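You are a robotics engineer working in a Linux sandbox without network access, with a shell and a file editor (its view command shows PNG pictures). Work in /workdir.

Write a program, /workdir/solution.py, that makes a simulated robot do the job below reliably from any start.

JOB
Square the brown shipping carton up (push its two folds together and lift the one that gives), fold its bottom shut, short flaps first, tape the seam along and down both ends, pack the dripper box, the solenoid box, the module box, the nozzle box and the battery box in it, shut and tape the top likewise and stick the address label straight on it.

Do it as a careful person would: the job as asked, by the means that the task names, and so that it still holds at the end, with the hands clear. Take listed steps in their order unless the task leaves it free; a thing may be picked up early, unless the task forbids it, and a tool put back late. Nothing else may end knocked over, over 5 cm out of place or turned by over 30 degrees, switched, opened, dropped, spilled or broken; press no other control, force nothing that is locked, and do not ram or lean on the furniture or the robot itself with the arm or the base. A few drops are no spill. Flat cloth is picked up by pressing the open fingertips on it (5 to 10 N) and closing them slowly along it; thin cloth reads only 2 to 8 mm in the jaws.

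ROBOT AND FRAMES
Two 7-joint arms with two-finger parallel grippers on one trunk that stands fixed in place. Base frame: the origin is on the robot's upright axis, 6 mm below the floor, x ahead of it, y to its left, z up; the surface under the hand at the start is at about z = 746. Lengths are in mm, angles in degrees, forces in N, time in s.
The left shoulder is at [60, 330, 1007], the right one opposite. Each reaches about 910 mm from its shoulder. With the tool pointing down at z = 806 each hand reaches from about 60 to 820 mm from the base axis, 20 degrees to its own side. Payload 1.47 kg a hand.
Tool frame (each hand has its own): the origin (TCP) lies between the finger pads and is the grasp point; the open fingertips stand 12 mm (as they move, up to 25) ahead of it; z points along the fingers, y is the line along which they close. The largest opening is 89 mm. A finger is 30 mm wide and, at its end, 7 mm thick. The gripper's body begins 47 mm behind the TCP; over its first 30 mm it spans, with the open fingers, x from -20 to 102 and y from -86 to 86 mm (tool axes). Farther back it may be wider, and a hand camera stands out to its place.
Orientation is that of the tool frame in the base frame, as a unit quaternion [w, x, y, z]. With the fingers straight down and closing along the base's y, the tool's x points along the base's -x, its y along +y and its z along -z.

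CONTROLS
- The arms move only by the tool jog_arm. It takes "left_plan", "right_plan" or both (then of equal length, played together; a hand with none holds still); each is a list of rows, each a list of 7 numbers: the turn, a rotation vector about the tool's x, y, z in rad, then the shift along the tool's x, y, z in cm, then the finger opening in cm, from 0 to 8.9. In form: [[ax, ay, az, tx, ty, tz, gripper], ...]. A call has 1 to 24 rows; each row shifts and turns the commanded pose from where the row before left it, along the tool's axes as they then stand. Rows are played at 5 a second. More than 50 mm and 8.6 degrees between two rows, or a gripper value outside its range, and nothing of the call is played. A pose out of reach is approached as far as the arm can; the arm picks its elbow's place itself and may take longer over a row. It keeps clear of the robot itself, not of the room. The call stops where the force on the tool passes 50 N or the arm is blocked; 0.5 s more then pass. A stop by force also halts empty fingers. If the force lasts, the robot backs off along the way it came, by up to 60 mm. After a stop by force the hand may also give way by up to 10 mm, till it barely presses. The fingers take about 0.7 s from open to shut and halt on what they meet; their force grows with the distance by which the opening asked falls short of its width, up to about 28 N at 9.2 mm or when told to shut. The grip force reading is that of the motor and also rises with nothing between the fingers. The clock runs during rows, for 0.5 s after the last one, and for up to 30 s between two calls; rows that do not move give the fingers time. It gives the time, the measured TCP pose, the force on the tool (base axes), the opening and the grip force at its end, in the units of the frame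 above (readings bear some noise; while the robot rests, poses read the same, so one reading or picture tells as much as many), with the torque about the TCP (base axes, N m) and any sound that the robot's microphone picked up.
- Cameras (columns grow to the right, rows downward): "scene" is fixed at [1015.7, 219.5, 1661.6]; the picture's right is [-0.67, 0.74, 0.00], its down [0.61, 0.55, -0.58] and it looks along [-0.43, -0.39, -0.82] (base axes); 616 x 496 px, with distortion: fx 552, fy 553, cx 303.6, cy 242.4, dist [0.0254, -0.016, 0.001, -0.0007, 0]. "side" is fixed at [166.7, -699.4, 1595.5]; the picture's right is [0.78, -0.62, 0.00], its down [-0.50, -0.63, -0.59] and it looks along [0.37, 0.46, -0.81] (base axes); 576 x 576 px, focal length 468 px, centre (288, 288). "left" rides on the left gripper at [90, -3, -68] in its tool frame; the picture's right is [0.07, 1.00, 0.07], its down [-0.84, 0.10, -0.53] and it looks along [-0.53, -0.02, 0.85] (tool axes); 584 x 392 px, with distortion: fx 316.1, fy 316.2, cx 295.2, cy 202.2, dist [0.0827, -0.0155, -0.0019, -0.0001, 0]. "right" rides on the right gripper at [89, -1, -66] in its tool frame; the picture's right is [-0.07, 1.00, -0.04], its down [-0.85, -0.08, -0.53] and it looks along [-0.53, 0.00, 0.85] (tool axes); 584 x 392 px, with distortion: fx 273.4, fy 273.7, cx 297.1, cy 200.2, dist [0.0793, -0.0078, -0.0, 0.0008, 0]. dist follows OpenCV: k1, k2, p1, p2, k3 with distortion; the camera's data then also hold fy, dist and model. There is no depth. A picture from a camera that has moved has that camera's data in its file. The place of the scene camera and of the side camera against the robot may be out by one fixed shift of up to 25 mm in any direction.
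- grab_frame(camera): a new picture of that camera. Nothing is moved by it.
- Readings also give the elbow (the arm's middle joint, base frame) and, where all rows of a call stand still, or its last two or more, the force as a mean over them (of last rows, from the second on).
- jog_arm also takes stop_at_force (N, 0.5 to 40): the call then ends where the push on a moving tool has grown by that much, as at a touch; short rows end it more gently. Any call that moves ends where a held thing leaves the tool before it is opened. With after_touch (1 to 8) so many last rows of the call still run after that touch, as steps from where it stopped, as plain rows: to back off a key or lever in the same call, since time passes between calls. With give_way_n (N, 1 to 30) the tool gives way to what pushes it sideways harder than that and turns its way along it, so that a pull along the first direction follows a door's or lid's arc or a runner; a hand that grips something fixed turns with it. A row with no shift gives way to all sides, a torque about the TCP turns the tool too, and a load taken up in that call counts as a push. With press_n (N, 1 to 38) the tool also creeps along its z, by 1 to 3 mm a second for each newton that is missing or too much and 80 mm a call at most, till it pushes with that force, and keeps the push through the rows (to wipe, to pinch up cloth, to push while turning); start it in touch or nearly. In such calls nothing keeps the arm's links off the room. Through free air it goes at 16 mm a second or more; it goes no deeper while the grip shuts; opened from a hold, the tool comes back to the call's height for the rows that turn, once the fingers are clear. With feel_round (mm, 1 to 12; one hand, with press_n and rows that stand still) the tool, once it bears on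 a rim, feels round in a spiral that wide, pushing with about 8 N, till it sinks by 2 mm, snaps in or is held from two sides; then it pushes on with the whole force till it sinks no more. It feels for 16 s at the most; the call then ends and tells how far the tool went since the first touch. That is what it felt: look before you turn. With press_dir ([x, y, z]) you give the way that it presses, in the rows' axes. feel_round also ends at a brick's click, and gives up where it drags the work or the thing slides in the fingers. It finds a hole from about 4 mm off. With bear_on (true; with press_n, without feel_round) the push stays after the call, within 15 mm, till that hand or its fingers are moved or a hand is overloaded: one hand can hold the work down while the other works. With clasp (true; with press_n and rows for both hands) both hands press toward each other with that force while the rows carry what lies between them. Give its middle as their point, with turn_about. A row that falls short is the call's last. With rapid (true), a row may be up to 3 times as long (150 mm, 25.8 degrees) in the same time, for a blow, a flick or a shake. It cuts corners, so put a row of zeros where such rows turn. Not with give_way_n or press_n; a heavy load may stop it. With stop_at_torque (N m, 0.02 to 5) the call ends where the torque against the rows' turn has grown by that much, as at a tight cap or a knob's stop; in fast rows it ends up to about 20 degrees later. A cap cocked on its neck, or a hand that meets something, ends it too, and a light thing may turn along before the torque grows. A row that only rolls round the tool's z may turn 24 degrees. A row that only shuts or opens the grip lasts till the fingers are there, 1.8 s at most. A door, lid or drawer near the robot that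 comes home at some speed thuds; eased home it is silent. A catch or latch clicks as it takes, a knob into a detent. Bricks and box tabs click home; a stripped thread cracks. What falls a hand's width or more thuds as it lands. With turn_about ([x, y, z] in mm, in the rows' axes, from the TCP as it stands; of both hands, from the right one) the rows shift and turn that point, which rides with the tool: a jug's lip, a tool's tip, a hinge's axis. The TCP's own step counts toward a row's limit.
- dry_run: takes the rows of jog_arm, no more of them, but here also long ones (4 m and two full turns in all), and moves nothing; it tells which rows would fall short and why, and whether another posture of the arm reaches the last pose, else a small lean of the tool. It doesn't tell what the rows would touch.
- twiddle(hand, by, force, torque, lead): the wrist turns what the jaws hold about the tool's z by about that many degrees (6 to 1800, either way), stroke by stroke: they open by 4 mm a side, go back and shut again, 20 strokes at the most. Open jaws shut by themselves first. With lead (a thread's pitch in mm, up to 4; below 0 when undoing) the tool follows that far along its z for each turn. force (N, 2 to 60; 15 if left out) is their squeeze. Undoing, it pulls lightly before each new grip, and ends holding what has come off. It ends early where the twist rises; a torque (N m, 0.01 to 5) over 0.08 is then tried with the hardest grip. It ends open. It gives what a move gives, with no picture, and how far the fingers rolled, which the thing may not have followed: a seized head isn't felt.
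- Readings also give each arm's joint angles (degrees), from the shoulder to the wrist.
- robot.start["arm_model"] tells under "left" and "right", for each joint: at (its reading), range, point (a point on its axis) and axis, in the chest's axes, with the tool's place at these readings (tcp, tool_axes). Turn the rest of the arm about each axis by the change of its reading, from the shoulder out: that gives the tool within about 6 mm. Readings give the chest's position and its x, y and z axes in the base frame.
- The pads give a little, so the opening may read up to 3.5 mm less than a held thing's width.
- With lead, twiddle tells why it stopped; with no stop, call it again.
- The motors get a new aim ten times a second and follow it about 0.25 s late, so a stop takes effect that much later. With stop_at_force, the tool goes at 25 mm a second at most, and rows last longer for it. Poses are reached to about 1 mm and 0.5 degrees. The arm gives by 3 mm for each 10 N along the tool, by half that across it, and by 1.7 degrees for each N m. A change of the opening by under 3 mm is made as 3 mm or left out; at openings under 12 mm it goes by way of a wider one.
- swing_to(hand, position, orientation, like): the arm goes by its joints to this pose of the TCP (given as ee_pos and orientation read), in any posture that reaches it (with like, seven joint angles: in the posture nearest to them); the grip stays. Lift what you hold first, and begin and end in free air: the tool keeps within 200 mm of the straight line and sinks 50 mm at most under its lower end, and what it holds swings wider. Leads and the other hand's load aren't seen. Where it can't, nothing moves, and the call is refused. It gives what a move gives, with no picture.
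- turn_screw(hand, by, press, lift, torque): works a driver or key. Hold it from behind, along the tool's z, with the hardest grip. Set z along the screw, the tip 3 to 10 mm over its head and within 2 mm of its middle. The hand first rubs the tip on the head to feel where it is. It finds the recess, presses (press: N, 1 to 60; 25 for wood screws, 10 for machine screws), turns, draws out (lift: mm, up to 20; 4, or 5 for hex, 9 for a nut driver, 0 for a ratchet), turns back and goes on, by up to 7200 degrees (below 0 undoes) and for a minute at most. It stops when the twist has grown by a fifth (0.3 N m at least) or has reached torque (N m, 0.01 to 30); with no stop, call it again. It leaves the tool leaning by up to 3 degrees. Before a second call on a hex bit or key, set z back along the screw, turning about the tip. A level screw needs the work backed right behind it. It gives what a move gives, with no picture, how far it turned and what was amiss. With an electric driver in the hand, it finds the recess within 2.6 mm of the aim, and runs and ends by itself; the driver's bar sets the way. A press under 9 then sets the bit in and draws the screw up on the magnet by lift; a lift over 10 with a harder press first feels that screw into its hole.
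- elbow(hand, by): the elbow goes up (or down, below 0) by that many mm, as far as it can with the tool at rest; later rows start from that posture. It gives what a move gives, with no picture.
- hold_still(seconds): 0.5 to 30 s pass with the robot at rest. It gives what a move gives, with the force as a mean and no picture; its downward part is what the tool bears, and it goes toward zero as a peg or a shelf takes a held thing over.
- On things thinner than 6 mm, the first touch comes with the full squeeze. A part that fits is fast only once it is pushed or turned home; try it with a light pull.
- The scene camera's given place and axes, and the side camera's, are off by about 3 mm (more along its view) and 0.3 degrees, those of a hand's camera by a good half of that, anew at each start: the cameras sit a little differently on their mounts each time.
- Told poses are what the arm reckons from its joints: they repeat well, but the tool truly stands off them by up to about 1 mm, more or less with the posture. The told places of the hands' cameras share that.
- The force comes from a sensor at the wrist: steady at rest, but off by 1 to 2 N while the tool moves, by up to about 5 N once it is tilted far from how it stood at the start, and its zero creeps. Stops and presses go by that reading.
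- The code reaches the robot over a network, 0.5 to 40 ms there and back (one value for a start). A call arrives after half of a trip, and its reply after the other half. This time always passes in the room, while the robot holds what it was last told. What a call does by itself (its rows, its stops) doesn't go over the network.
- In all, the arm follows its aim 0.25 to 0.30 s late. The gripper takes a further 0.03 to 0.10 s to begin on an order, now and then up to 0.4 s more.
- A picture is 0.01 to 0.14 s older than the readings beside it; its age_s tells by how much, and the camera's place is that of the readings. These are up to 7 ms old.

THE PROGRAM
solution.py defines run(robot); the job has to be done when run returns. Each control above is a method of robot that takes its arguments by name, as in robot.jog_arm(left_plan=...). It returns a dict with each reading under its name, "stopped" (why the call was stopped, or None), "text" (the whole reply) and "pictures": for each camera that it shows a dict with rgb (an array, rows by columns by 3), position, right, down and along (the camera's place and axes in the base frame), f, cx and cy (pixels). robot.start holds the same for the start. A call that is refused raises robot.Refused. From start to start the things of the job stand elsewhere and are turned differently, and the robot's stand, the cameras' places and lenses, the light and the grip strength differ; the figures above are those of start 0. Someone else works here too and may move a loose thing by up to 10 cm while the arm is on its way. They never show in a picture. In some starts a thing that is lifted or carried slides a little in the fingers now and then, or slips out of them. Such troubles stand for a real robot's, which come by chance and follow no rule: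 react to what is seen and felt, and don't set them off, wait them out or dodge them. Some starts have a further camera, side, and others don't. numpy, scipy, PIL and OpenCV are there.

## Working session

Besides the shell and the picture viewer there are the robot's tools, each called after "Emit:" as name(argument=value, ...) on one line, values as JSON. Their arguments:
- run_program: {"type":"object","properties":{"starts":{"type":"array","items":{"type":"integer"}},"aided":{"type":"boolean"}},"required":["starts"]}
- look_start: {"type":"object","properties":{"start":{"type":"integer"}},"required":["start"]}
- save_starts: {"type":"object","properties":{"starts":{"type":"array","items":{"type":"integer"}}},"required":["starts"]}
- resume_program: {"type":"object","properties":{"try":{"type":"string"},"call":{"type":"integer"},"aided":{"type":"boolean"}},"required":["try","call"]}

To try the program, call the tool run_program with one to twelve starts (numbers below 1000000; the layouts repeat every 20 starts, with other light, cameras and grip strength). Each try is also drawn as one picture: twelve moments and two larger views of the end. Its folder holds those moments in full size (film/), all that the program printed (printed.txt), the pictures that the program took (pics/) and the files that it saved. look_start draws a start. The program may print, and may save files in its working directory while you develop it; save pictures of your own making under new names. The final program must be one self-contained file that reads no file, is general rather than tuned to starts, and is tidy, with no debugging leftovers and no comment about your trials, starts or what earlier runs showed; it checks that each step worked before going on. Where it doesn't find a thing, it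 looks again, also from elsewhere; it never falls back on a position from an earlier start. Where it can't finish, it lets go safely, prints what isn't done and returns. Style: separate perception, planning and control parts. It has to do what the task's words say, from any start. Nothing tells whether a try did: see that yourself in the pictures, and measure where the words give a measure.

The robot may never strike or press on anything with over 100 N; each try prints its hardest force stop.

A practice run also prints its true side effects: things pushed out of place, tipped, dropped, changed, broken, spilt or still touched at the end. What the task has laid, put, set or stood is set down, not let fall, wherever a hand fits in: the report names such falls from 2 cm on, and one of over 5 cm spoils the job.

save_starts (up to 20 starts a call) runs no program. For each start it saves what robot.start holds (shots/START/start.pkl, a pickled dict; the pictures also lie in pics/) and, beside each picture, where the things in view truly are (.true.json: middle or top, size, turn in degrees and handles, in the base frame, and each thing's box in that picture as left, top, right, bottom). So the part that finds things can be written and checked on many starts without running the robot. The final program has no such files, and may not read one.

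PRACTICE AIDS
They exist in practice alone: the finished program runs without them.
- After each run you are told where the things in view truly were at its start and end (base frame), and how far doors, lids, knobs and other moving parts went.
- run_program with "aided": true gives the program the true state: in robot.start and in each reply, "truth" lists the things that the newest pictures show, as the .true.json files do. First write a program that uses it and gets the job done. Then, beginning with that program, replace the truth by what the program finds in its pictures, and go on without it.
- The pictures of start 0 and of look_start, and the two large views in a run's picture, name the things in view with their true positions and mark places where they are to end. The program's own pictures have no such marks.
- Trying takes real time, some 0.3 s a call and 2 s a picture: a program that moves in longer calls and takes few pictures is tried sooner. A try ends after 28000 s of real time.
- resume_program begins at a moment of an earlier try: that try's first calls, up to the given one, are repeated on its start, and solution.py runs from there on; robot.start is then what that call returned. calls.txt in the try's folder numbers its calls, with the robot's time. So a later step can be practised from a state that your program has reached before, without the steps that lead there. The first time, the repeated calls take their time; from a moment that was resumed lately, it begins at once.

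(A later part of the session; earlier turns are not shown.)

View /workdir/v/a.png

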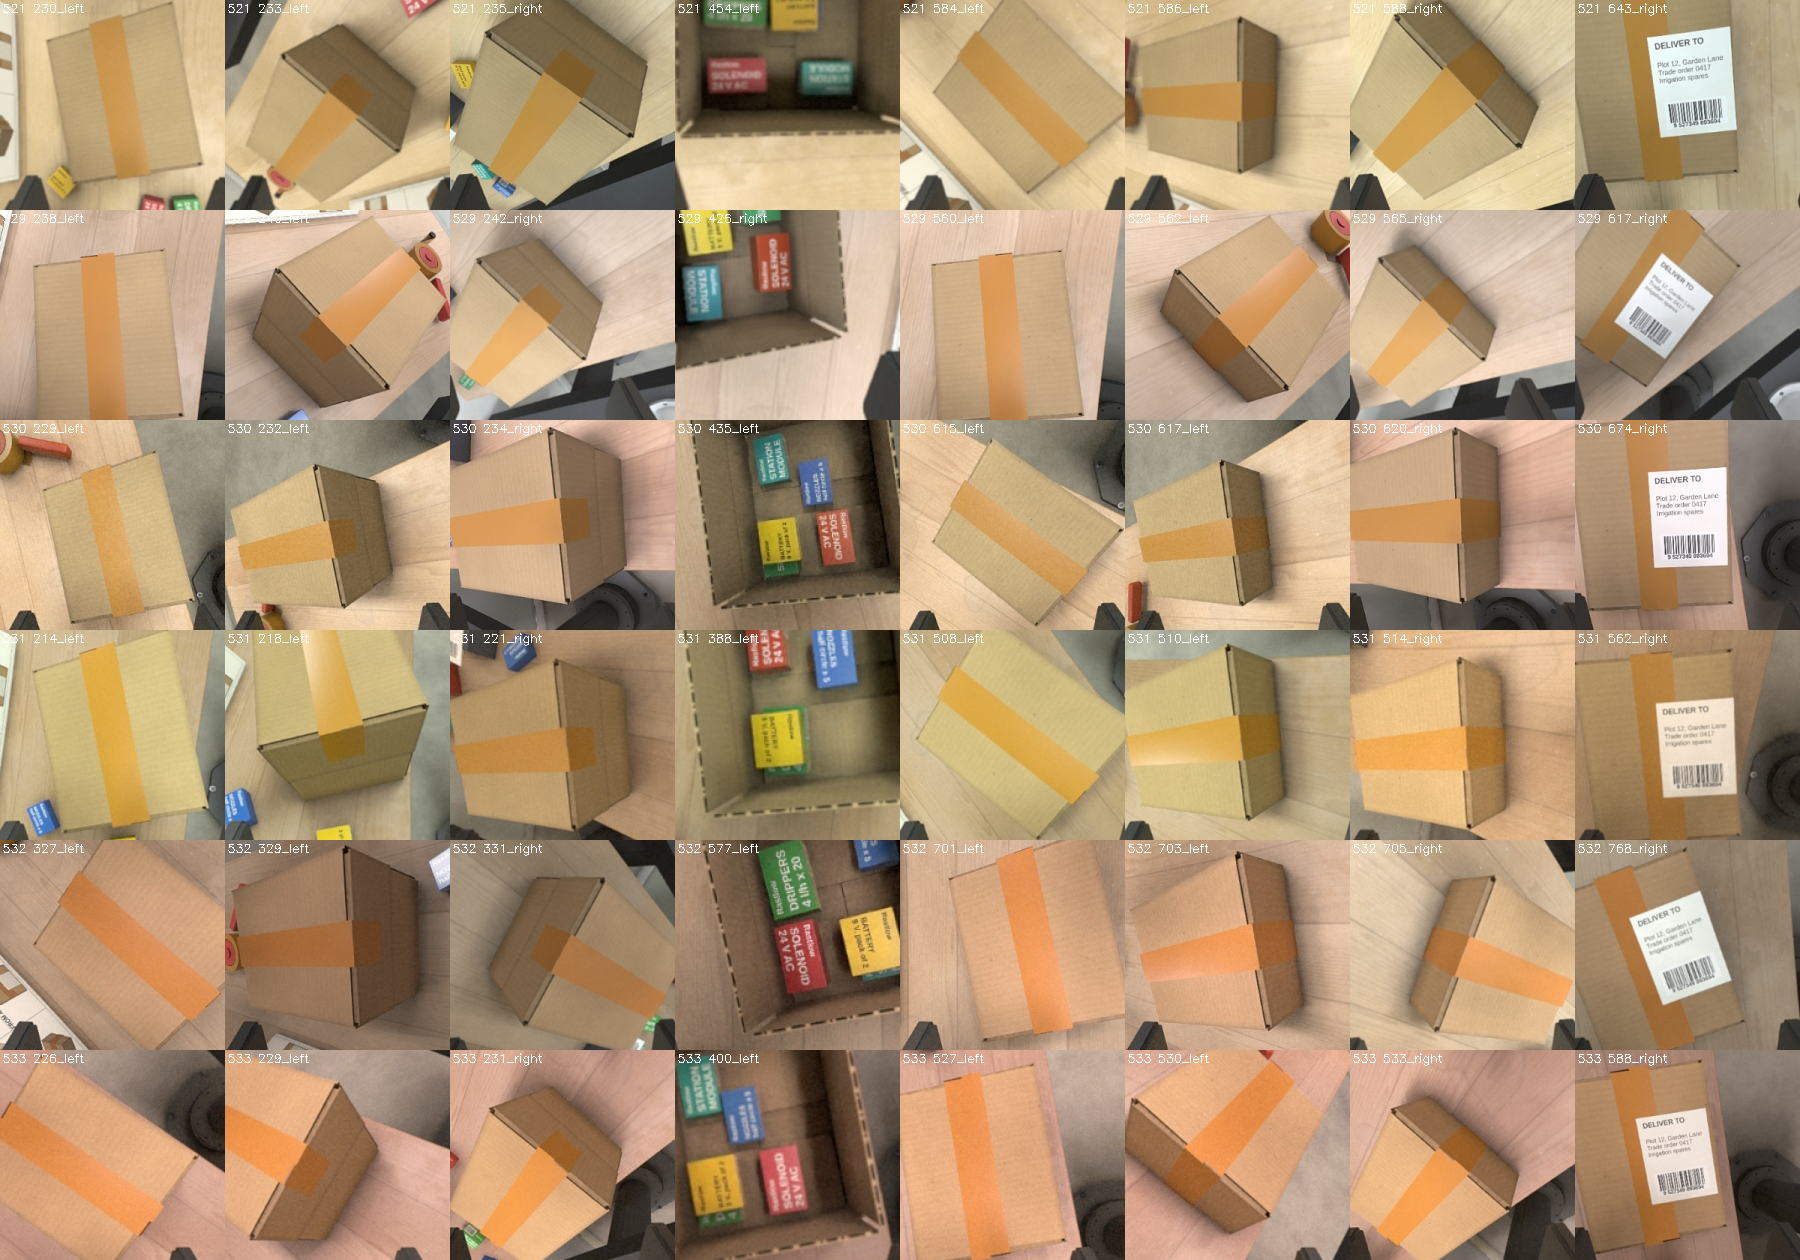

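Emit:
run_program(starts=[534,535,536,537,538,539,540])

```text
start 534: the program ran to its end; ended at 932 s after 563 calls; force stops 0; side effects: none; picture: runs/113_start534/film.png
truly, at the start (base frame, mm): brown shipping carton middle [420.0, -149.0, 748.0], turned -71.0 degrees; dripper box middle [375.0, 227.0, 765.0], turned 88.0 degrees; brown shipping carton inside top [383.0, -162.0, 840.0], turned -71.0 degrees; solenoid box middle [579.0, 202.0, 767.0], turned -136.0 degrees; module box middle [621.0, -51.0, 762.0], turned -101.0 degrees; nozzle box middle [380.0, 68.0, 760.0], turned 11.0 degrees; battery box middle [520.0, 55.0, 757.0], turned 84.0 degrees; address label middle [686.0, 91.0, 822.0], turned -99.0 degrees; brown shipping carton left bottom flap middle [331.0, -159.0, 755.0], turned to 0.0 degrees (shut 90.0, open 0.0); brown shipping carton left wall middle [414.0, -130.0, 755.0], turned to 2.0 degrees (shut 90.0, open 0.0); brown shipping carton front bottom flap middle [334.0, -179.0, 748.0], turned to 0.0 degrees (shut 90.0, open 0.0); brown shipping carton left top flap middle [496.0, -101.0, 755.0], turned to 0.0 degrees (shut 90.0, open 0.0); brown shipping carton front top flap middle [506.0, -119.0, 748.0], turned to 0.0 degrees (shut 90.0, open 0.0); brown shipping carton back bottom flap middle [394.0, -349.0, 758.0], turned to 0.0 degrees (shut 90.0, open 0.0); brown shipping carton back wall middle [480.0, -319.0, 758.0], turned to 178.0 degrees (shut 90.0, open 0.0); brown shipping carton right bottom flap middle [404.0, -367.0, 751.0], turned to -0.0 degrees (shut 90.0, open 0.0)
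truly, at the end (base frame, mm): brown shipping carton middle [543.0, -191.0, 794.0], turned -85.0 degrees; dripper box middle [491.0, -137.0, 772.0], turned -87.0 degrees; brown shipping carton inside top [452.0, -199.0, 754.0], turned -85.0 degrees; solenoid box middle [411.0, -141.0, 774.0], turned 97.0 degrees; module box middle [405.0, -245.0, 769.0], turned -87.0 degrees; nozzle box middle [482.0, -238.0, 767.0], turned 96.0 degrees; battery box middle [482.0, -238.0, 791.0], turned 95.0 degrees; address label middle [410.0, -204.0, 841.0], turned -174.0 degrees; brown shipping carton back top flap middle [406.0, -203.0, 839.0], turned to 90.2 degrees (shut 90.0, open 0.0); brown shipping carton left top flap middle [446.0, -133.0, 836.0], turned to 89.9 degrees (shut 90.0, open 0.0); brown shipping carton front top flap middle [498.0, -195.0, 839.0], turned to 90.2 degrees (shut 90.0, open 0.0); brown shipping carton right top flap middle [458.0, -265.0, 836.0], turned to 89.9 degrees (shut 90.0, open 0.0); brown shipping carton left wall middle [442.0, -88.0, 794.0], turned to 89.8 degrees (shut 90.0, open 0.0); brown shipping carton back wall middle [360.0, -208.0, 794.0], turned to 90.2 degrees (shut 90.0, open 0.0); brown shipping carton left bottom flap middle [446.0, -133.0, 752.0], turned to 89.7 degrees (shut 90.0, open 0.0); brown shipping carton back bottom flap middle [406.0, -203.0, 748.0], turned to 90.0 degrees (shut 90.0, open 0.0)
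truly, parts that move: brown shipping carton left bottom flap turns from 90 (shut) to 0 (open) degrees: 0 at the start, 0 to 114.4 on the way, 89.7 at the end; brown shipping carton left wall turns from 90 (shut) to 0 (open) degrees: 2 at the start, 2 to 135 on the way, 89.8 at the end; brown shipping carton front bottom flap turns from 90 (shut) to 0 (open) degrees: 0 at the start, 0 to 90.3 on the way, 90 at the end; brown shipping carton left top flap turns from 90 (shut) to 0 (open) degrees: 0 at the start, 0 to 95.5 on the way, 89.9 at the end; brown shipping carton front top flap turns from 90 (shut) to 0 (open) degrees: 0 at the start, -0.8 to 90.3 on the way, 90.2 at the end; brown shipping carton back bottom flap turns from 90 (shut) to 0 (open) degrees: 0 at the start, -1.6 to 90.3 on the way, 90 at the end; brown shipping carton back wall turns from 90 (shut) to 0 (open) degrees: 178 at the start, 45 to 178 on the way, 90.2 at the end; brown shipping carton right bottom flap turns from 90 (shut) to 0 (open) degrees: -0 at the start, -0 to 115.6 on the way, 89.7 at the end
trying again: the module box is not seen between the fingers
the carton is packed, taped and labelled

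start 535: the program ran to its end; ended at 914 s after 563 calls; force stops 0; side effects: none; picture: runs/113_start535/film.png
truly, at the start (base frame, mm): brown shipping carton middle [447.0, -174.0, 738.0], turned 2.0 degrees; dripper box middle [413.0, 84.0, 757.0], turned 156.0 degrees; brown shipping carton inside top [448.0, -214.0, 830.0], turned 2.0 degrees; solenoid box middle [473.0, 228.0, 759.0], turned -168.0 degrees; module box middle [511.0, 67.0, 754.0], turned 76.0 degrees; nozzle box middle [583.0, 127.0, 752.0], turned -28.0 degrees; battery box middle [586.0, 27.0, 748.0], turned -177.0 degrees; address label middle [720.0, 68.0, 812.0], turned -116.0 degrees; brown shipping carton left bottom flap middle [430.0, -262.0, 745.0], turned to 0.0 degrees (shut 90.0, open 0.0); brown shipping carton front bottom flap middle [450.0, -266.0, 738.0], turned to 0.0 degrees (shut 90.0, open 0.0); brown shipping carton left wall middle [427.0, -175.0, 745.0], turned to 2.0 degrees (shut 90.0, open 0.0); brown shipping carton left top flap middle [423.0, -88.0, 745.0], turned to 0.0 degrees (shut 90.0, open 0.0); brown shipping carton front top flap middle [443.0, -83.0, 738.0], turned to 0.0 degrees (shut 90.0, open 0.0); brown shipping carton back bottom flap middle [630.0, -259.0, 748.0], turned to 0.0 degrees (shut 90.0, open 0.0); brown shipping carton back wall middle [626.0, -168.0, 748.0], turned to 178.0 degrees (shut 90.0, open 0.0); brown shipping carton back top flap middle [623.0, -77.0, 748.0], turned to 0.0 degrees (shut 90.0, open 0.0)
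truly, at the end (base frame, mm): brown shipping carton middle [571.0, -151.0, 784.0], turned -79.0 degrees; dripper box middle [524.0, -102.0, 764.0], turned -80.0 degrees; brown shipping carton inside top [481.0, -168.0, 744.0], turned -79.0 degrees; solenoid box middle [431.0, -116.0, 766.0], turned 100.0 degrees; module box middle [537.0, -220.0, 761.0], turned 101.0 degrees; nozzle box middle [478.0, -187.0, 759.0], turned -80.0 degrees; battery box middle [543.0, -217.0, 790.0], turned -80.0 degrees; address label middle [439.0, -176.0, 831.0], turned -169.0 degrees; brown shipping carton left top flap middle [468.0, -102.0, 826.0], turned to 89.9 degrees (shut 90.0, open 0.0); brown shipping carton back top flap middle [435.0, -175.0, 829.0], turned to 90.2 degrees (shut 90.0, open 0.0); brown shipping carton front top flap middle [526.0, -160.0, 829.0], turned to 90.2 degrees (shut 90.0, open 0.0); brown shipping carton right top flap middle [494.0, -232.0, 826.0], turned to 89.9 degrees (shut 90.0, open 0.0); brown shipping carton left wall middle [460.0, -57.0, 784.0], turned to 90.7 degrees (shut 90.0, open 0.0); brown shipping carton back wall middle [391.0, -183.0, 784.0], turned to 89.3 degrees (shut 90.0, open 0.0); brown shipping carton left bottom flap middle [468.0, -102.0, 742.0], turned to 89.7 degrees (shut 90.0, open 0.0); brown shipping carton back bottom flap middle [435.0, -175.0, 738.0], turned to 90.0 degrees (shut 90.0, open 0.0)
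truly, parts that move: brown shipping carton left bottom flap turns from 90 (shut) to 0 (open) degrees: 0 at the start, -0.1 to 113.9 on the way, 89.7 at the end; brown shipping carton front bottom flap turns from 90 (shut) to 0 (open) degrees: 0 at the start, 0 to 90.3 on the way, 90 at the end; brown shipping carton left wall turns from 90 (shut) to 0 (open) degrees: 2 at the start, 2 to 135 on the way, 90.7 at the end; brown shipping carton left top flap turns from 90 (shut) to 0 (open) degrees: 0 at the start, 0 to 98.6 on the way, 89.9 at the end; brown shipping carton front top flap turns from 90 (shut) to 0 (open) degrees: 0 at the start, -1.3 to 90.3 on the way, 90.2 at the end; brown shipping carton back bottom flap turns from 90 (shut) to 0 (open) degrees: 0 at the start, -0.6 to 90.3 on the way, 90 at the end; brown shipping carton back wall turns from 90 (shut) to 0 (open) degrees: 178 at the start, 45 to 178 on the way, 89.3 at the end; brown shipping carton back top flap turns from 90 (shut) to 0 (open) degrees: 0 at the start, -0.1 to 90.3 on the way, 90.2 at the end
the carton is packed, taped and labelled

start 536: the program ran to its end; ended at 860 s after 508 calls; force stops 0; side effects: none; picture: runs/113_start536/film.png
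truly, at the start (base frame, mm): brown shipping carton middle [498.0, 73.0, 738.0], turned -96.0 degrees; dripper box middle [722.0, 221.0, 756.0], turned -41.0 degrees; brown shipping carton inside top [459.0, 77.0, 830.0], turned -96.0 degrees; solenoid box middle [326.0, 317.0, 758.0], turned -10.0 degrees; module box middle [300.0, 423.0, 753.0], turned 23.0 degrees; nozzle box middle [335.0, 224.0, 751.0], turned 76.0 degrees; battery box middle [548.0, 241.0, 747.0], turned 17.0 degrees; address label middle [627.0, 381.0, 811.0], turned -47.0 degrees; brown shipping carton left wall middle [500.0, 93.0, 745.0], turned to 2.0 degrees (shut 90.0, open 0.0); brown shipping carton back wall middle [480.0, -106.0, 748.0], turned to 178.0 degrees (shut 90.0, open 0.0); brown shipping carton left bottom flap middle [413.0, 102.0, 745.0], turned to 0.0 degrees (shut 90.0, open 0.0); brown shipping carton front bottom flap middle [408.0, 83.0, 738.0], turned to 0.0 degrees (shut 90.0, open 0.0); brown shipping carton back bottom flap middle [389.0, -96.0, 748.0], turned to 0.0 degrees (shut 90.0, open 0.0); brown shipping carton right wall middle [478.0, -126.0, 741.0], turned to 2.0 degrees (shut 90.0, open 0.0); brown shipping carton right bottom flap middle [391.0, -117.0, 741.0], turned to -0.0 degrees (shut 90.0, open 0.0); brown shipping carton left top flap middle [587.0, 85.0, 745.0], turned to 0.0 degrees (shut 90.0, open 0.0)
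truly, at the end (base frame, mm): brown shipping carton middle [542.0, -108.0, 784.0], turned -80.0 degrees; dripper box middle [489.0, -58.0, 763.0], turned 100.0 degrees; brown shipping carton inside top [452.0, -125.0, 744.0], turned -80.0 degrees; solenoid box middle [409.0, -77.0, 765.0], turned 102.0 degrees; module box middle [519.0, -179.0, 760.0], turned 101.0 degrees; nozzle box middle [448.0, -184.0, 758.0], turned 101.0 degrees; battery box middle [450.0, -178.0, 784.0], turned 101.0 degrees; address label middle [414.0, -131.0, 831.0], turned -170.0 degrees; brown shipping carton left top flap middle [439.0, -59.0, 825.0], turned to 89.9 degrees (shut 90.0, open 0.0); brown shipping carton back top flap middle [406.0, -131.0, 829.0], turned to 90.2 degrees (shut 90.0, open 0.0); brown shipping carton front top flap middle [497.0, -117.0, 829.0], turned to 90.2 degrees (shut 90.0, open 0.0); brown shipping carton right top flap middle [464.0, -189.0, 825.0], turned to 89.9 degrees (shut 90.0, open 0.0); brown shipping carton left wall middle [431.0, -14.0, 784.0], turned to 90.7 degrees (shut 90.0, open 0.0); brown shipping carton back wall middle [361.0, -139.0, 784.0], turned to 89.3 degrees (shut 90.0, open 0.0); brown shipping carton left bottom flap middle [439.0, -59.0, 742.0], turned to 89.7 degrees (shut 90.0, open 0.0); brown shipping carton back bottom flap middle [406.0, -131.0, 738.0], turned to 90.0 degrees (shut 90.0, open 0.0)
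truly, parts that move: brown shipping carton left wall turns from 90 (shut) to 0 (open) degrees: 2 at the start, 2 to 135 on the way, 90.7 at the end; brown shipping carton back wall turns from 90 (shut) to 0 (open) degrees: 178 at the start, 45 to 178 on the way, 89.3 at the end; brown shipping carton left bottom flap turns from 90 (shut) to 0 (open) degrees: 0 at the start, 0 to 116.6 on the way, 89.7 at the end; brown shipping carton front bottom flap turns from 90 (shut) to 0 (open) degrees: 0 at the start, 0 to 90.3 on the way, 90 at the end; brown shipping carton back bottom flap turns from 90 (shut) to 0 (open) degrees: 0 at the start, -1.1 to 90.3 on the way, 90 at the end; brown shipping carton right wall turns from 90 (shut) to 0 (open) degrees: 2 at the start, 2 to 135 on the way, 90.7 at the end; brown shipping carton right bottom flap turns from 90 (shut) to 0 (open) degrees: -0 at the start, -0.1 to 115 on the way, 89.7 at the end; brown shipping carton left top flap turns from 90 (shut) to 0 (open) degrees: 0 at the start, -0.1 to 100 on the way, 89.9 at the end
the carton is packed, taped and labelled

start 537: the program ran to its end; ended at 1069 s after 639 calls; force stops 0; side effects: none; picture: runs/113_start537/film.png
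truly, at the start (base frame, mm): brown shipping carton middle [410.0, -217.0, 741.0], turned -103.0 degrees; dripper box middle [539.0, 188.0, 760.0], turned -71.0 degrees; brown shipping carton inside top [371.0, -208.0, 833.0], turned -103.0 degrees; solenoid box middle [340.0, 163.0, 762.0], turned 16.0 degrees; module box middle [361.0, -55.0, 757.0], turned 180.0 degrees; nozzle box middle [294.0, 18.0, 755.0], turned -109.0 degrees; battery box middle [498.0, 56.0, 750.0], turned 124.0 degrees; address label middle [620.0, 25.0, 814.0], turned -97.0 degrees; brown shipping carton back top flap middle [457.0, -413.0, 751.0], turned to 0.0 degrees (shut 90.0, open 0.0); brown shipping carton front top flap middle [499.0, -238.0, 741.0], turned to 0.0 degrees (shut 90.0, open 0.0); brown shipping carton left top flap middle [500.0, -218.0, 748.0], turned to 0.0 degrees (shut 90.0, open 0.0); brown shipping carton back wall middle [369.0, -392.0, 751.0], turned to 178.0 degrees (shut 90.0, open 0.0); leaflet middle [794.0, -368.0, 872.0], turned -97.0 degrees; brown shipping carton left wall middle [415.0, -198.0, 748.0], turned to 2.0 degrees (shut 90.0, open 0.0); brown shipping carton back bottom flap middle [280.0, -371.0, 751.0], turned to 0.0 degrees (shut 90.0, open 0.0); brown shipping carton left bottom flap middle [330.0, -178.0, 748.0], turned to 0.0 degrees (shut 90.0, open 0.0)
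truly, at the end (base frame, mm): brown shipping carton middle [514.0, -243.0, 787.0], turned -80.0 degrees; brown shipping carton inside top [424.0, -259.0, 747.0], turned -80.0 degrees; solenoid box middle [389.0, -199.0, 769.0], turned -80.0 degrees; module box middle [481.0, -307.0, 764.0], turned -79.0 degrees; nozzle box middle [400.0, -284.0, 762.0], turned -82.0 degrees; address label middle [379.0, -267.0, 834.0], turned -170.0 degrees; brown shipping carton left top flap middle [412.0, -193.0, 829.0], turned to 89.9 degrees (shut 90.0, open 0.0); brown shipping carton back top flap middle [378.0, -265.0, 832.0], turned to 90.2 degrees (shut 90.0, open 0.0); brown shipping carton front top flap middle [469.0, -251.0, 832.0], turned to 90.2 degrees (shut 90.0, open 0.0); brown shipping carton right top flap middle [436.0, -323.0, 829.0], turned to 89.9 degrees (shut 90.0, open 0.0); brown shipping carton left wall middle [405.0, -148.0, 787.0], turned to 90.4 degrees (shut 90.0, open 0.0); brown shipping carton back wall middle [333.0, -273.0, 787.0], turned to 89.6 degrees (shut 90.0, open 0.0); brown shipping carton left bottom flap middle [412.0, -193.0, 745.0], turned to 89.7 degrees (shut 90.0, open 0.0); brown shipping carton back bottom flap middle [378.0, -265.0, 741.0], turned to 90.0 degrees (shut 90.0, open 0.0); brown shipping carton right wall middle [443.0, -368.0, 787.0], turned to 90.4 degrees (shut 90.0, open 0.0); brown shipping carton front bottom flap middle [469.0, -251.0, 741.0], turned to 90.0 degrees (shut 90.0, open 0.0)
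truly, parts that move: brown shipping carton back top flap turns from 90 (shut) to 0 (open) degrees: 0 at the start, -0.4 to 90.3 on the way, 90.2 at the end; brown shipping carton front top flap turns from 90 (shut) to 0 (open) degrees: 0 at the start, -2.2 to 90.3 on the way, 90.2 at the end; brown shipping carton left top flap turns from 90 (shut) to 0 (open) degrees: 0 at the start, 0 to 95.9 on the way, 89.9 at the end; brown shipping carton back wall turns from 90 (shut) to 0 (open) degrees: 178 at the start, 45 to 178 on the way, 89.6 at the end; brown shipping carton left wall turns from 90 (shut) to 0 (open) degrees: 2 at the start, 2 to 135 on the way, 90.4 at the end; brown shipping carton back bottom flap turns from 90 (shut) to 0 (open) degrees: 0 at the start, -1.4 to 90.3 on the way, 90 at the end; brown shipping carton left bottom flap turns from 90 (shut) to 0 (open) degrees: 0 at the start, 0 to 115.2 on the way, 89.7 at the end; brown shipping carton front bottom flap turns from 90 (shut) to 0 (open) degrees: 0 at the start, 0 to 90.3 on the way, 90 at the end
trying again: the tape does not lie along the seam and down both ends
the carton is packed, taped and labelled

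start 538: the program ran to its end; ended at 1527 s after 874 calls; force stops 0; side effects: none; picture: runs/113_start538/film.png
truly, at the start (base frame, mm): brown shipping carton middle [560.0, -305.0, 734.0], turned -108.0 degrees; dripper box middle [434.0, 7.0, 752.0], turned 85.0 degrees; brown shipping carton inside top [523.0, -293.0, 826.0], turned -108.0 degrees; solenoid box middle [522.0, 0.0, 754.0], turned -86.0 degrees; module box middle [542.0, 174.0, 749.0], turned -106.0 degrees; nozzle box middle [539.0, -108.0, 747.0], turned 141.0 degrees; battery box middle [409.0, -92.0, 743.0], turned -88.0 degrees; address label middle [700.0, -69.0, 808.0], turned -112.0 degrees; brown shipping carton left bottom flap middle [483.0, -259.0, 741.0], turned to 0.0 degrees (shut 90.0, open 0.0); brown shipping carton front bottom flap middle [473.0, -277.0, 734.0], turned to 0.0 degrees (shut 90.0, open 0.0); brown shipping carton back bottom flap middle [419.0, -449.0, 744.0], turned to 0.0 degrees (shut 90.0, open 0.0); brown shipping carton right bottom flap middle [417.0, -469.0, 737.0], turned to -0.0 degrees (shut 90.0, open 0.0); brown shipping carton left wall middle [566.0, -285.0, 741.0], turned to 2.0 degrees (shut 90.0, open 0.0); brown shipping carton back wall middle [506.0, -476.0, 744.0], turned to 178.0 degrees (shut 90.0, open 0.0); brown shipping carton right wall middle [500.0, -496.0, 737.0], turned to 2.0 degrees (shut 90.0, open 0.0); label feeder middle [724.0, -79.0, 770.0], turned -112.0 degrees
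truly, at the end (base frame, mm): brown shipping carton middle [530.0, -318.0, 780.0], turned -90.0 degrees; dripper box middle [496.0, -255.0, 759.0], turned -90.0 degrees; brown shipping carton inside top [438.0, -318.0, 740.0], turned -90.0 degrees; solenoid box middle [419.0, -255.0, 761.0], turned 90.0 degrees; module box middle [484.0, -376.0, 756.0], turned 89.0 degrees; nozzle box middle [405.0, -343.0, 754.0], turned 89.0 degrees; battery box middle [483.0, -358.0, 783.0], turned 88.0 degrees; address label middle [480.0, -320.0, 827.0], turned -179.0 degrees; brown shipping carton front top flap middle [484.0, -318.0, 825.0], turned to 90.2 degrees (shut 90.0, open 0.0); brown shipping carton left top flap middle [438.0, -252.0, 822.0], turned to 89.9 degrees (shut 90.0, open 0.0); brown shipping carton back top flap middle [392.0, -317.0, 825.0], turned to 90.2 degrees (shut 90.0, open 0.0); brown shipping carton right top flap middle [438.0, -384.0, 822.0], turned to 89.9 degrees (shut 90.0, open 0.0); brown shipping carton left wall middle [438.0, -206.0, 780.0], turned to 90.1 degrees (shut 90.0, open 0.0); brown shipping carton back wall middle [346.0, -317.0, 780.0], turned to 89.9 degrees (shut 90.0, open 0.0); brown shipping carton left bottom flap middle [438.0, -252.0, 738.0], turned to 89.7 degrees (shut 90.0, open 0.0); brown shipping carton front bottom flap middle [484.0, -318.0, 734.0], turned to 90.0 degrees (shut 90.0, open 0.0)
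truly, parts that move: brown shipping carton left bottom flap turns from 90 (shut) to 0 (open) degrees: 0 at the start, 0 to 114.8 on the way, 89.7 at the end; brown shipping carton front bottom flap turns from 90 (shut) to 0 (open) degrees: 0 at the start, 0 to 90.3 on the way, 90 at the end; brown shipping carton back bottom flap turns from 90 (shut) to 0 (open) degrees: 0 at the start, -0.8 to 90.3 on the way, 90 at the end; brown shipping carton right bottom flap turns from 90 (shut) to 0 (open) degrees: -0 at the start, -0.4 to 116.5 on the way, 89.7 at the end; brown shipping carton left wall turns from 90 (shut) to 0 (open) degrees: 2 at the start, 2 to 135 on the way, 90.1 at the end; brown shipping carton back wall turns from 90 (shut) to 0 (open) degrees: 178 at the start, 45 to 178 on the way, 89.9 at the end; brown shipping carton right wall turns from 90 (shut) to 0 (open) degrees: 2 at the start, 2 to 135 on the way, 90.1 at the end; brown shipping carton back top flap turns from 90 (shut) to 0 (open) degrees: 0 at the start, -0.2 to 90.3 on the way, 90.2 at the end
trying again: the battery has slipped out of the fingers
trying again: there is no way to get hold of the nozzle box
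trying again: there is no way to get hold of the nozzle box
trying again: the gun has slipped out of the fingers
trying again: the right arm finds no clear way
trying again: the right arm finds no clear way
trying again: the right arm finds no clear way
trying again: the gun has slipped out of the fingers
trying again: the tape gun is not back in its place
trying again: the gun has slipped out of the fingers
trying again: the gun has slipped out of the fingers
trying again: the right arm finds no clear way
trying again: the right arm finds no clear way
trying again: the solenoid has slipped out of the fingers
the carton is packed, taped and labelled

start 539: the program ran to its end; ended at 1046 s after 613 calls; force stops 0; side effects: none; picture: runs/113_start539/film.png
truly, at the start (base frame, mm): brown shipping carton middle [513.0, -2.0, 739.0], turned -57.0 degrees; dripper box middle [422.0, 332.0, 757.0], turned -93.0 degrees; brown shipping carton inside top [480.0, -24.0, 831.0], turned -57.0 degrees; solenoid box middle [538.0, 336.0, 759.0], turned -45.0 degrees; module box middle [296.0, 354.0, 754.0], turned -122.0 degrees; nozzle box middle [410.0, 243.0, 752.0], turned 85.0 degrees; battery box middle [334.0, 189.0, 748.0], turned -95.0 degrees; address label middle [659.0, 276.0, 812.0], turned -105.0 degrees; label feeder middle [684.0, 269.0, 775.0], turned -105.0 degrees; brown shipping carton left bottom flap middle [429.0, -34.0, 746.0], turned to 0.0 degrees (shut 90.0, open 0.0); brown shipping carton front bottom flap middle [437.0, -53.0, 739.0], turned to 0.0 degrees (shut 90.0, open 0.0); brown shipping carton left wall middle [502.0, 14.0, 746.0], turned to 2.0 degrees (shut 90.0, open 0.0); brown shipping carton back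 bottom flap middle [536.0, -203.0, 749.0], turned to 0.0 degrees (shut 90.0, open 0.0); brown shipping carton left top flap middle [575.0, 63.0, 746.0], turned to 0.0 degrees (shut 90.0, open 0.0); brown shipping carton front top flap middle [590.0, 48.0, 739.0], turned to 0.0 degrees (shut 90.0, open 0.0); brown shipping carton right bottom flap middle [551.0, -218.0, 742.0], turned to -0.0 degrees (shut 90.0, open 0.0)
truly, at the end (base frame, mm): brown shipping carton middle [543.0, -157.0, 784.0], turned -85.0 degrees; dripper box middle [499.0, -106.0, 765.0], turned 95.0 degrees; brown shipping carton inside top [451.0, -165.0, 745.0], turned -85.0 degrees; solenoid box middle [406.0, -108.0, 767.0], turned 97.0 degrees; module box middle [511.0, -220.0, 762.0], turned -82.0 degrees; nozzle box middle [440.0, -190.0, 759.0], turned 95.0 degrees; battery box middle [441.0, -190.0, 786.0], turned -83.0 degrees; address label middle [408.0, -168.0, 832.0], turned -176.0 degrees; brown shipping carton back top flap middle [405.0, -168.0, 830.0], turned to 90.2 degrees (shut 90.0, open 0.0); brown shipping carton left top flap middle [445.0, -99.0, 826.0], turned to 89.9 degrees (shut 90.0, open 0.0); brown shipping carton front top flap middle [497.0, -161.0, 830.0], turned to 90.2 degrees (shut 90.0, open 0.0); brown shipping carton right top flap middle [458.0, -231.0, 826.0], turned to 89.9 degrees (shut 90.0, open 0.0); brown shipping carton left wall middle [441.0, -53.0, 784.0], turned to 90.3 degrees (shut 90.0, open 0.0); brown shipping carton back wall middle [360.0, -172.0, 784.0], turned to 89.7 degrees (shut 90.0, open 0.0); brown shipping carton left bottom flap middle [445.0, -99.0, 743.0], turned to 89.7 degrees (shut 90.0, open 0.0); brown shipping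 carton back bottom flap middle [405.0, -168.0, 739.0], turned to 90.0 degrees (shut 90.0, open 0.0)
truly, parts that move: brown shipping carton left bottom flap turns from 90 (shut) to 0 (open) degrees: 0 at the start, 0 to 115.3 on the way, 89.7 at the end; brown shipping carton front bottom flap turns from 90 (shut) to 0 (open) degrees: 0 at the start, 0 to 90.3 on the way, 90 at the end; brown shipping carton left wall turns from 90 (shut) to 0 (open) degrees: 2 at the start, 2 to 135 on the way, 90.3 at the end; brown shipping carton back bottom flap turns from 90 (shut) to 0 (open) degrees: 0 at the start, -0.5 to 90.3 on the way, 90 at the end; brown shipping carton left top flap turns from 90 (shut) to 0 (open) degrees: 0 at the start, 0 to 98.3 on the way, 89.9 at the end; brown shipping carton front top flap turns from 90 (shut) to 0 (open) degrees: 0 at the start, -0.7 to 90.3 on the way, 90.2 at the end; brown shipping carton right bottom flap turns from 90 (shut) to 0 (open) degrees: -0 at the start, -0.3 to 117.5 on the way, 89.7 at the end; brown shipping carton back wall turns from 90 (shut) to 0 (open) degrees: 178 at the start, 45 to 178 on the way, 89.7 at the end
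trying again: the gun has slipped out of the fingers
trying again: the gun has slipped out of the fingers
the carton is packed, taped and labelled

start 540: the program ran to its end; ended at 904 s after 553 calls; force stops 0; side effects: none; picture: runs/113_start540/film.png
truly, at the start (base frame, mm): brown shipping carton middle [554.0, -223.0, 748.0], turned -100.0 degrees; dripper box middle [459.0, -5.0, 765.0], turned 74.0 degrees; brown shipping carton inside top [515.0, -216.0, 840.0], turned -100.0 degrees; solenoid box middle [717.0, 179.0, 767.0], turned -53.0 degrees; module box middle [593.0, 73.0, 762.0], turned 146.0 degrees; nozzle box middle [610.0, -58.0, 760.0], turned 171.0 degrees; battery box middle [484.0, 100.0, 757.0], turned 109.0 degrees; address label middle [750.0, -39.0, 821.0], turned -84.0 degrees; brown shipping carton left bottom flap middle [471.0, -188.0, 755.0], turned to 0.0 degrees (shut 90.0, open 0.0); brown shipping carton front bottom flap middle [464.0, -207.0, 748.0], turned to 0.0 degrees (shut 90.0, open 0.0); brown shipping carton back bottom flap middle [433.0, -384.0, 758.0], turned to 0.0 degrees (shut 90.0, open 0.0); brown shipping carton left wall middle [557.0, -203.0, 755.0], turned to 2.0 degrees (shut 90.0, open 0.0); brown shipping carton right bottom flap middle [434.0, -405.0, 751.0], turned to -0.0 degrees (shut 90.0, open 0.0); brown shipping carton back wall middle [523.0, -400.0, 758.0], turned to 178.0 degrees (shut 90.0, open 0.0); brown shipping carton right wall middle [520.0, -420.0, 751.0], turned to 2.0 degrees (shut 90.0, open 0.0); brown shipping carton left top flap middle [644.0, -218.0, 755.0], turned to 0.0 degrees (shut 90.0, open 0.0)
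truly, at the end (base frame, mm): brown shipping carton middle [577.0, -220.0, 794.0], turned -83.0 degrees; dripper box middle [522.0, -163.0, 772.0], turned -83.0 degrees; brown shipping carton inside top [486.0, -231.0, 754.0], turned -83.0 degrees; solenoid box middle [538.0, -254.0, 774.0], turned -80.0 degrees; module box middle [449.0, -295.0, 769.0], turned 97.0 degrees; nozzle box middle [450.0, -197.0, 767.0], turned 97.0 degrees; battery box middle [525.0, -171.0, 801.0], turned -83.0 degrees; address label middle [441.0, -235.0, 841.0], turned -174.0 degrees; brown shipping carton left top flap middle [477.0, -164.0, 836.0], turned to 89.9 degrees (shut 90.0, open 0.0); brown shipping carton back top flap middle [439.0, -234.0, 839.0], turned to 90.2 degrees (shut 90.0, open 0.0); brown shipping carton front top flap middle [531.0, -225.0, 839.0], turned to 90.2 degrees (shut 90.0, open 0.0); brown shipping carton right top flap middle [494.0, -295.0, 836.0], turned to 89.9 degrees (shut 90.0, open 0.0); brown shipping carton left wall middle [472.0, -119.0, 794.0], turned to 90.7 degrees (shut 90.0, open 0.0); brown shipping carton back wall middle [394.0, -240.0, 794.0], turned to 89.3 degrees (shut 90.0, open 0.0); brown shipping carton left bottom flap middle [477.0, -164.0, 752.0], turned to 89.7 degrees (shut 90.0, open 0.0); brown shipping carton back bottom flap middle [439.0, -234.0, 748.0], turned to 90.0 degrees (shut 90.0, open 0.0)
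truly, parts that move: brown shipping carton left bottom flap turns from 90 (shut) to 0 (open) degrees: 0 at the start, -0.1 to 115.6 on the way, 89.7 at the end; brown shipping carton front bottom flap turns from 90 (shut) to 0 (open) degrees: 0 at the start, 0 to 90.3 on the way, 90 at the end; brown shipping carton back bottom flap turns from 90 (shut) to 0 (open) degrees: 0 at the start, -1.2 to 90.3 on the way, 90 at the end; brown shipping carton left wall turns from 90 (shut) to 0 (open) degrees: 2 at the start, 2 to 135 on the way, 90.7 at the end; brown shipping carton right bottom flap turns from 90 (shut) to 0 (open) degrees: -0 at the start, -0.5 to 116.4 on the way, 89.7 at the end; brown shipping carton back wall turns from 90 (shut) to 0 (open) degrees: 178 at the start, 45 to 178 on the way, 89.3 at the end; brown shipping carton right wall turns from 90 (shut) to 0 (open) degrees: 2 at the start, 2 to 135 on the way, 90.7 at the end; brown shipping carton left top flap turns from 90 (shut) to 0 (open) degrees: 0 at the start, 0 to 98.7 on the way, 89.9 at the end
trying again: the dripper has slipped out of the fingers
the carton is packed, taped and labelled
```

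```bash
cd /workdir && python3 ends.py '113_start5*'; cmp solution.py final_v9.py && echo v9
```

```text
v9
```

View /workdir/v/a.png

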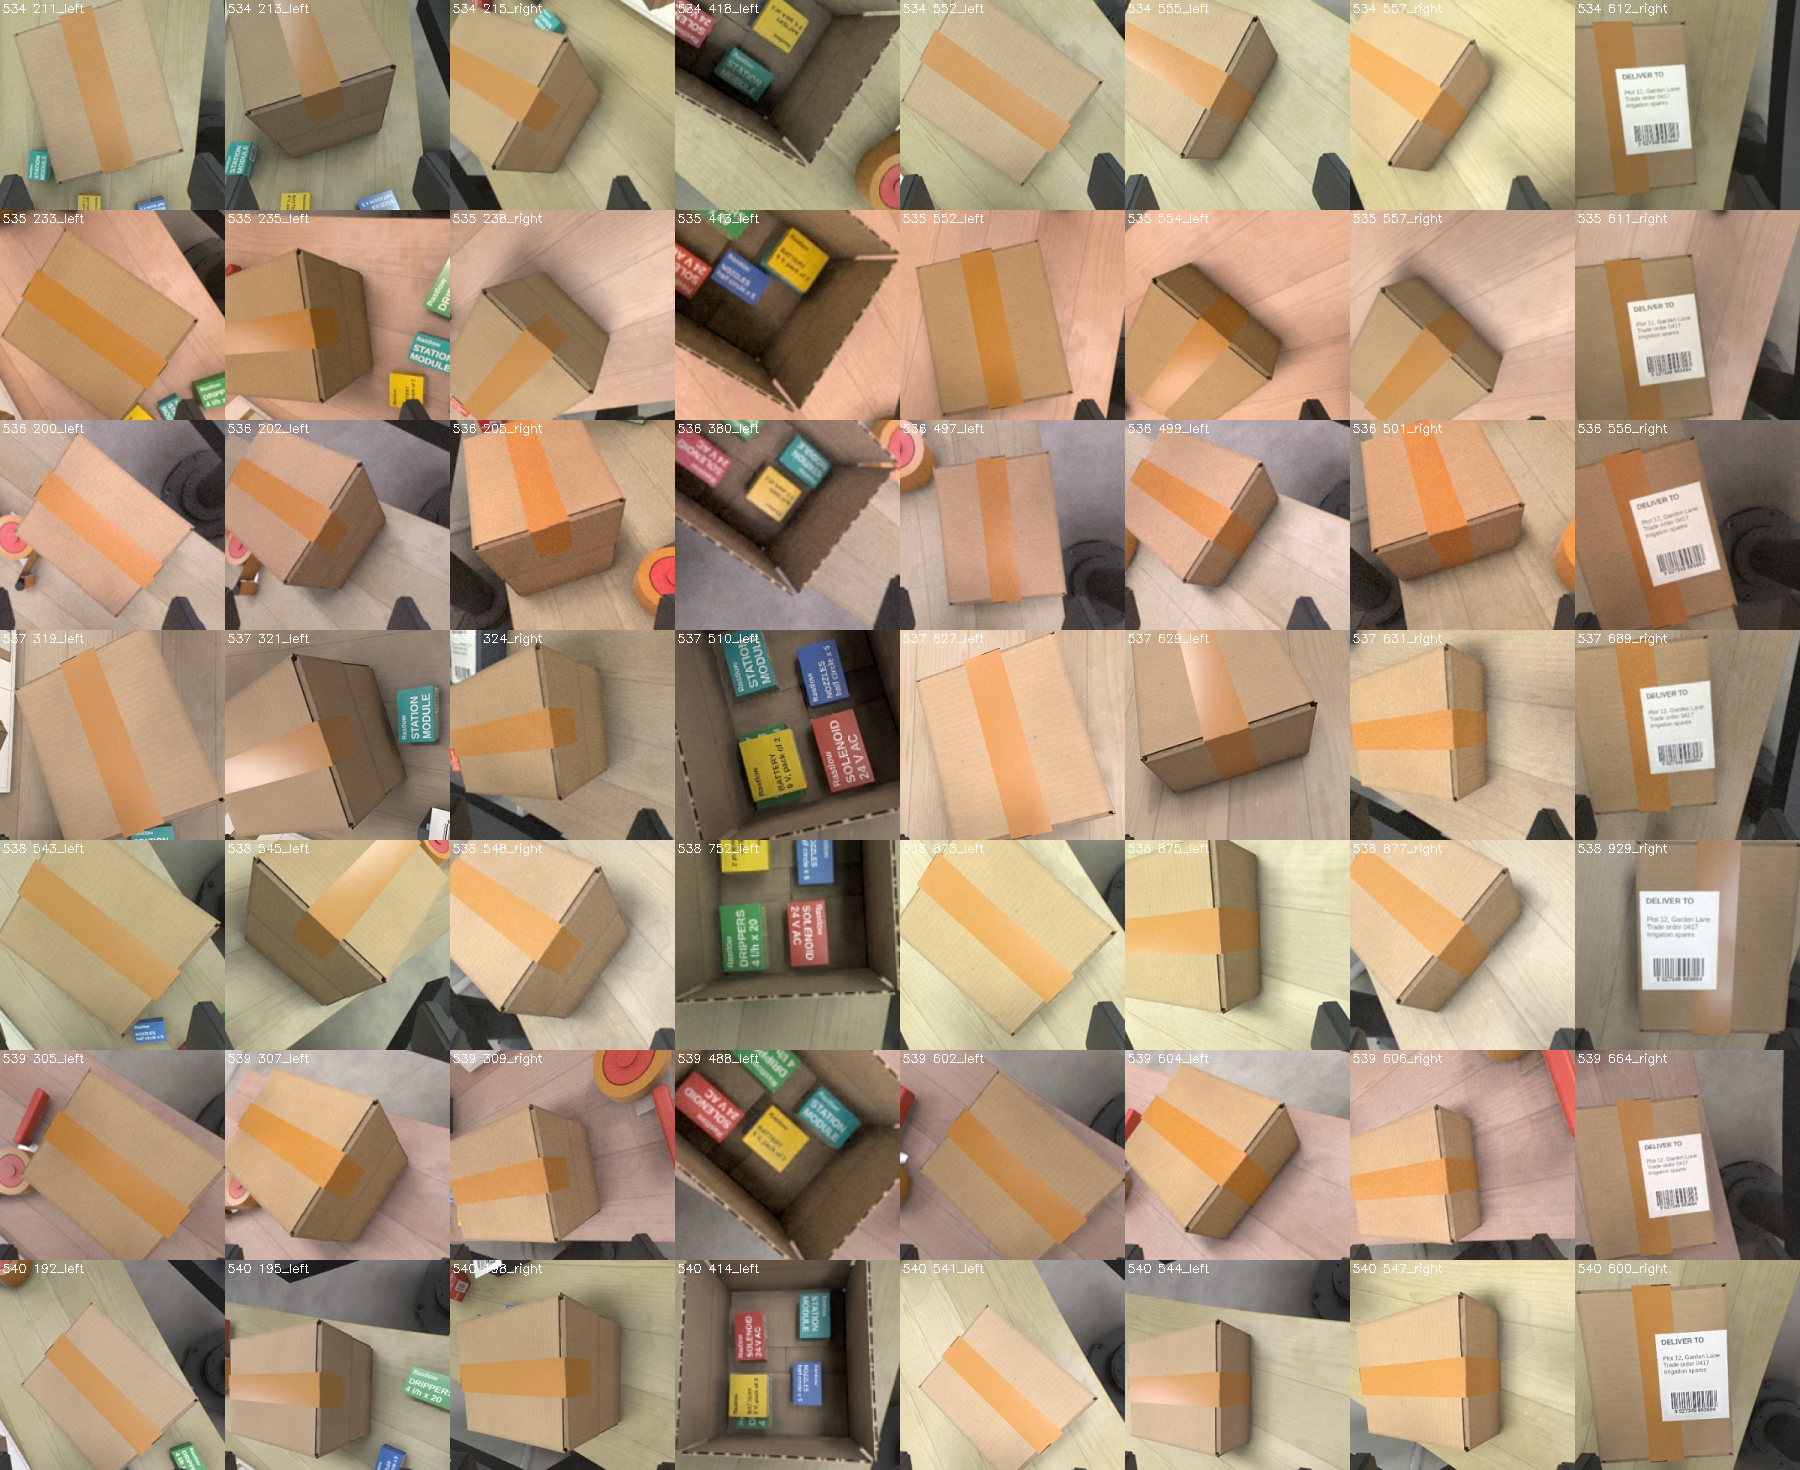

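```bash
cd /workdir; cat raw.py lp.py probe.py; ls runs/113_start537/pics | grep png | sort -n | awk -F_ '$1>150 && $1<330' | tr '\n' ' '; echo; tail -42 runs/110_start521/calls.txt | cut -c1-110
```

```text
from lib import *
import json
def raw(run,name):
    d=json.load(open(f'runs/{run}/pics/{name}.json')); d['rgb']=np.array(Image.open(f'runs/{run}/pics/{name}.png').convert('RGB')); return View(d)
if __name__=='__main__':
    import sys; show([raw(sys.argv[1],n).rgb for n in sys.argv[2:]],3)
"""lp.py RUN [from to]: list the pictures of a clean run with where they look"""
from sv import *
run=sys.argv[1]; a,b=map(int,sys.argv[2:4]) if len(sys.argv)>2 else (1,9999)
for n in sorted((f[:-5] for f in os.listdir(f'runs/{run}/pics') if f.endswith('json') and 'true' not in f),key=lambda s:int(s.split('_')[0])):
    if a<=int(n.split('_')[0])<=b: d=json.load(open(f'runs/{run}/pics/{n}.json')); print(n.replace('_left','L').replace('_right','R'),*np.round(np.array(d['position'])/10).astype(int),end='; ')
def run(robot):
    for c in ('scene','side','left','right'):
        try: r = robot.grab_frame(camera=c)
        except Exception as e: pass
    s = robot.start
    print({k: s[k] for k in s if k.endswith(('ee_pos','wrist_force','orientation','torque','stopped'))})
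196_right.png 198_left.png 201_left.png 203_right.png 207_right.png 209_right.png 234_right.png 236_right.png 241_right.png 250_right.png 317_right.png 319_left.png 321_left.png 324_right.png 
294 472.7 s jog_arm
295 472.7 s grab_frame
296 474.5 s jog_arm
297 475.2 s jog_arm
298 475.2 s grab_frame
299 476.7 s jog_arm
300 476.8 s grab_frame
301 479.6 s jog_arm
302 481.1 s jog_arm
303 481.1 s grab_frame
304 483.4 s jog_arm
305 484.1 s jog_arm
306 484.1 s grab_frame
307 487.1 s jog_arm
308 487.1 s grab_frame
309 489.2 s jog_arm
310 489.2 s grab_frame
311 491.5 s jog_arm
312 491.5 s grab_frame
313 492.7 s jog_arm
314 493.5 s jog_arm
315 495.1 s jog_arm
316 495.1 s grab_frame
317 496.4 s jog_arm
318 496.4 s grab_frame
319 498.0 s jog_arm
320 498.0 s grab_frame
321 499.5 s jog_arm
322 499.5 s grab_frame
323 501.7 s jog_arm
324 501.7 s grab_frame
325 504.0 s jog_arm
326 504.0 s grab_frame
327 507.8 s jog_arm
328 509.4 s jog_arm
329 509.4 s grab_frame
330 511.6 s jog_arm
331 511.6 s grab_frame
332 513.9 s jog_arm
333 513.9 s grab_frame
334 515.0 s jog_arm
335 515.7 s jog_arm
```

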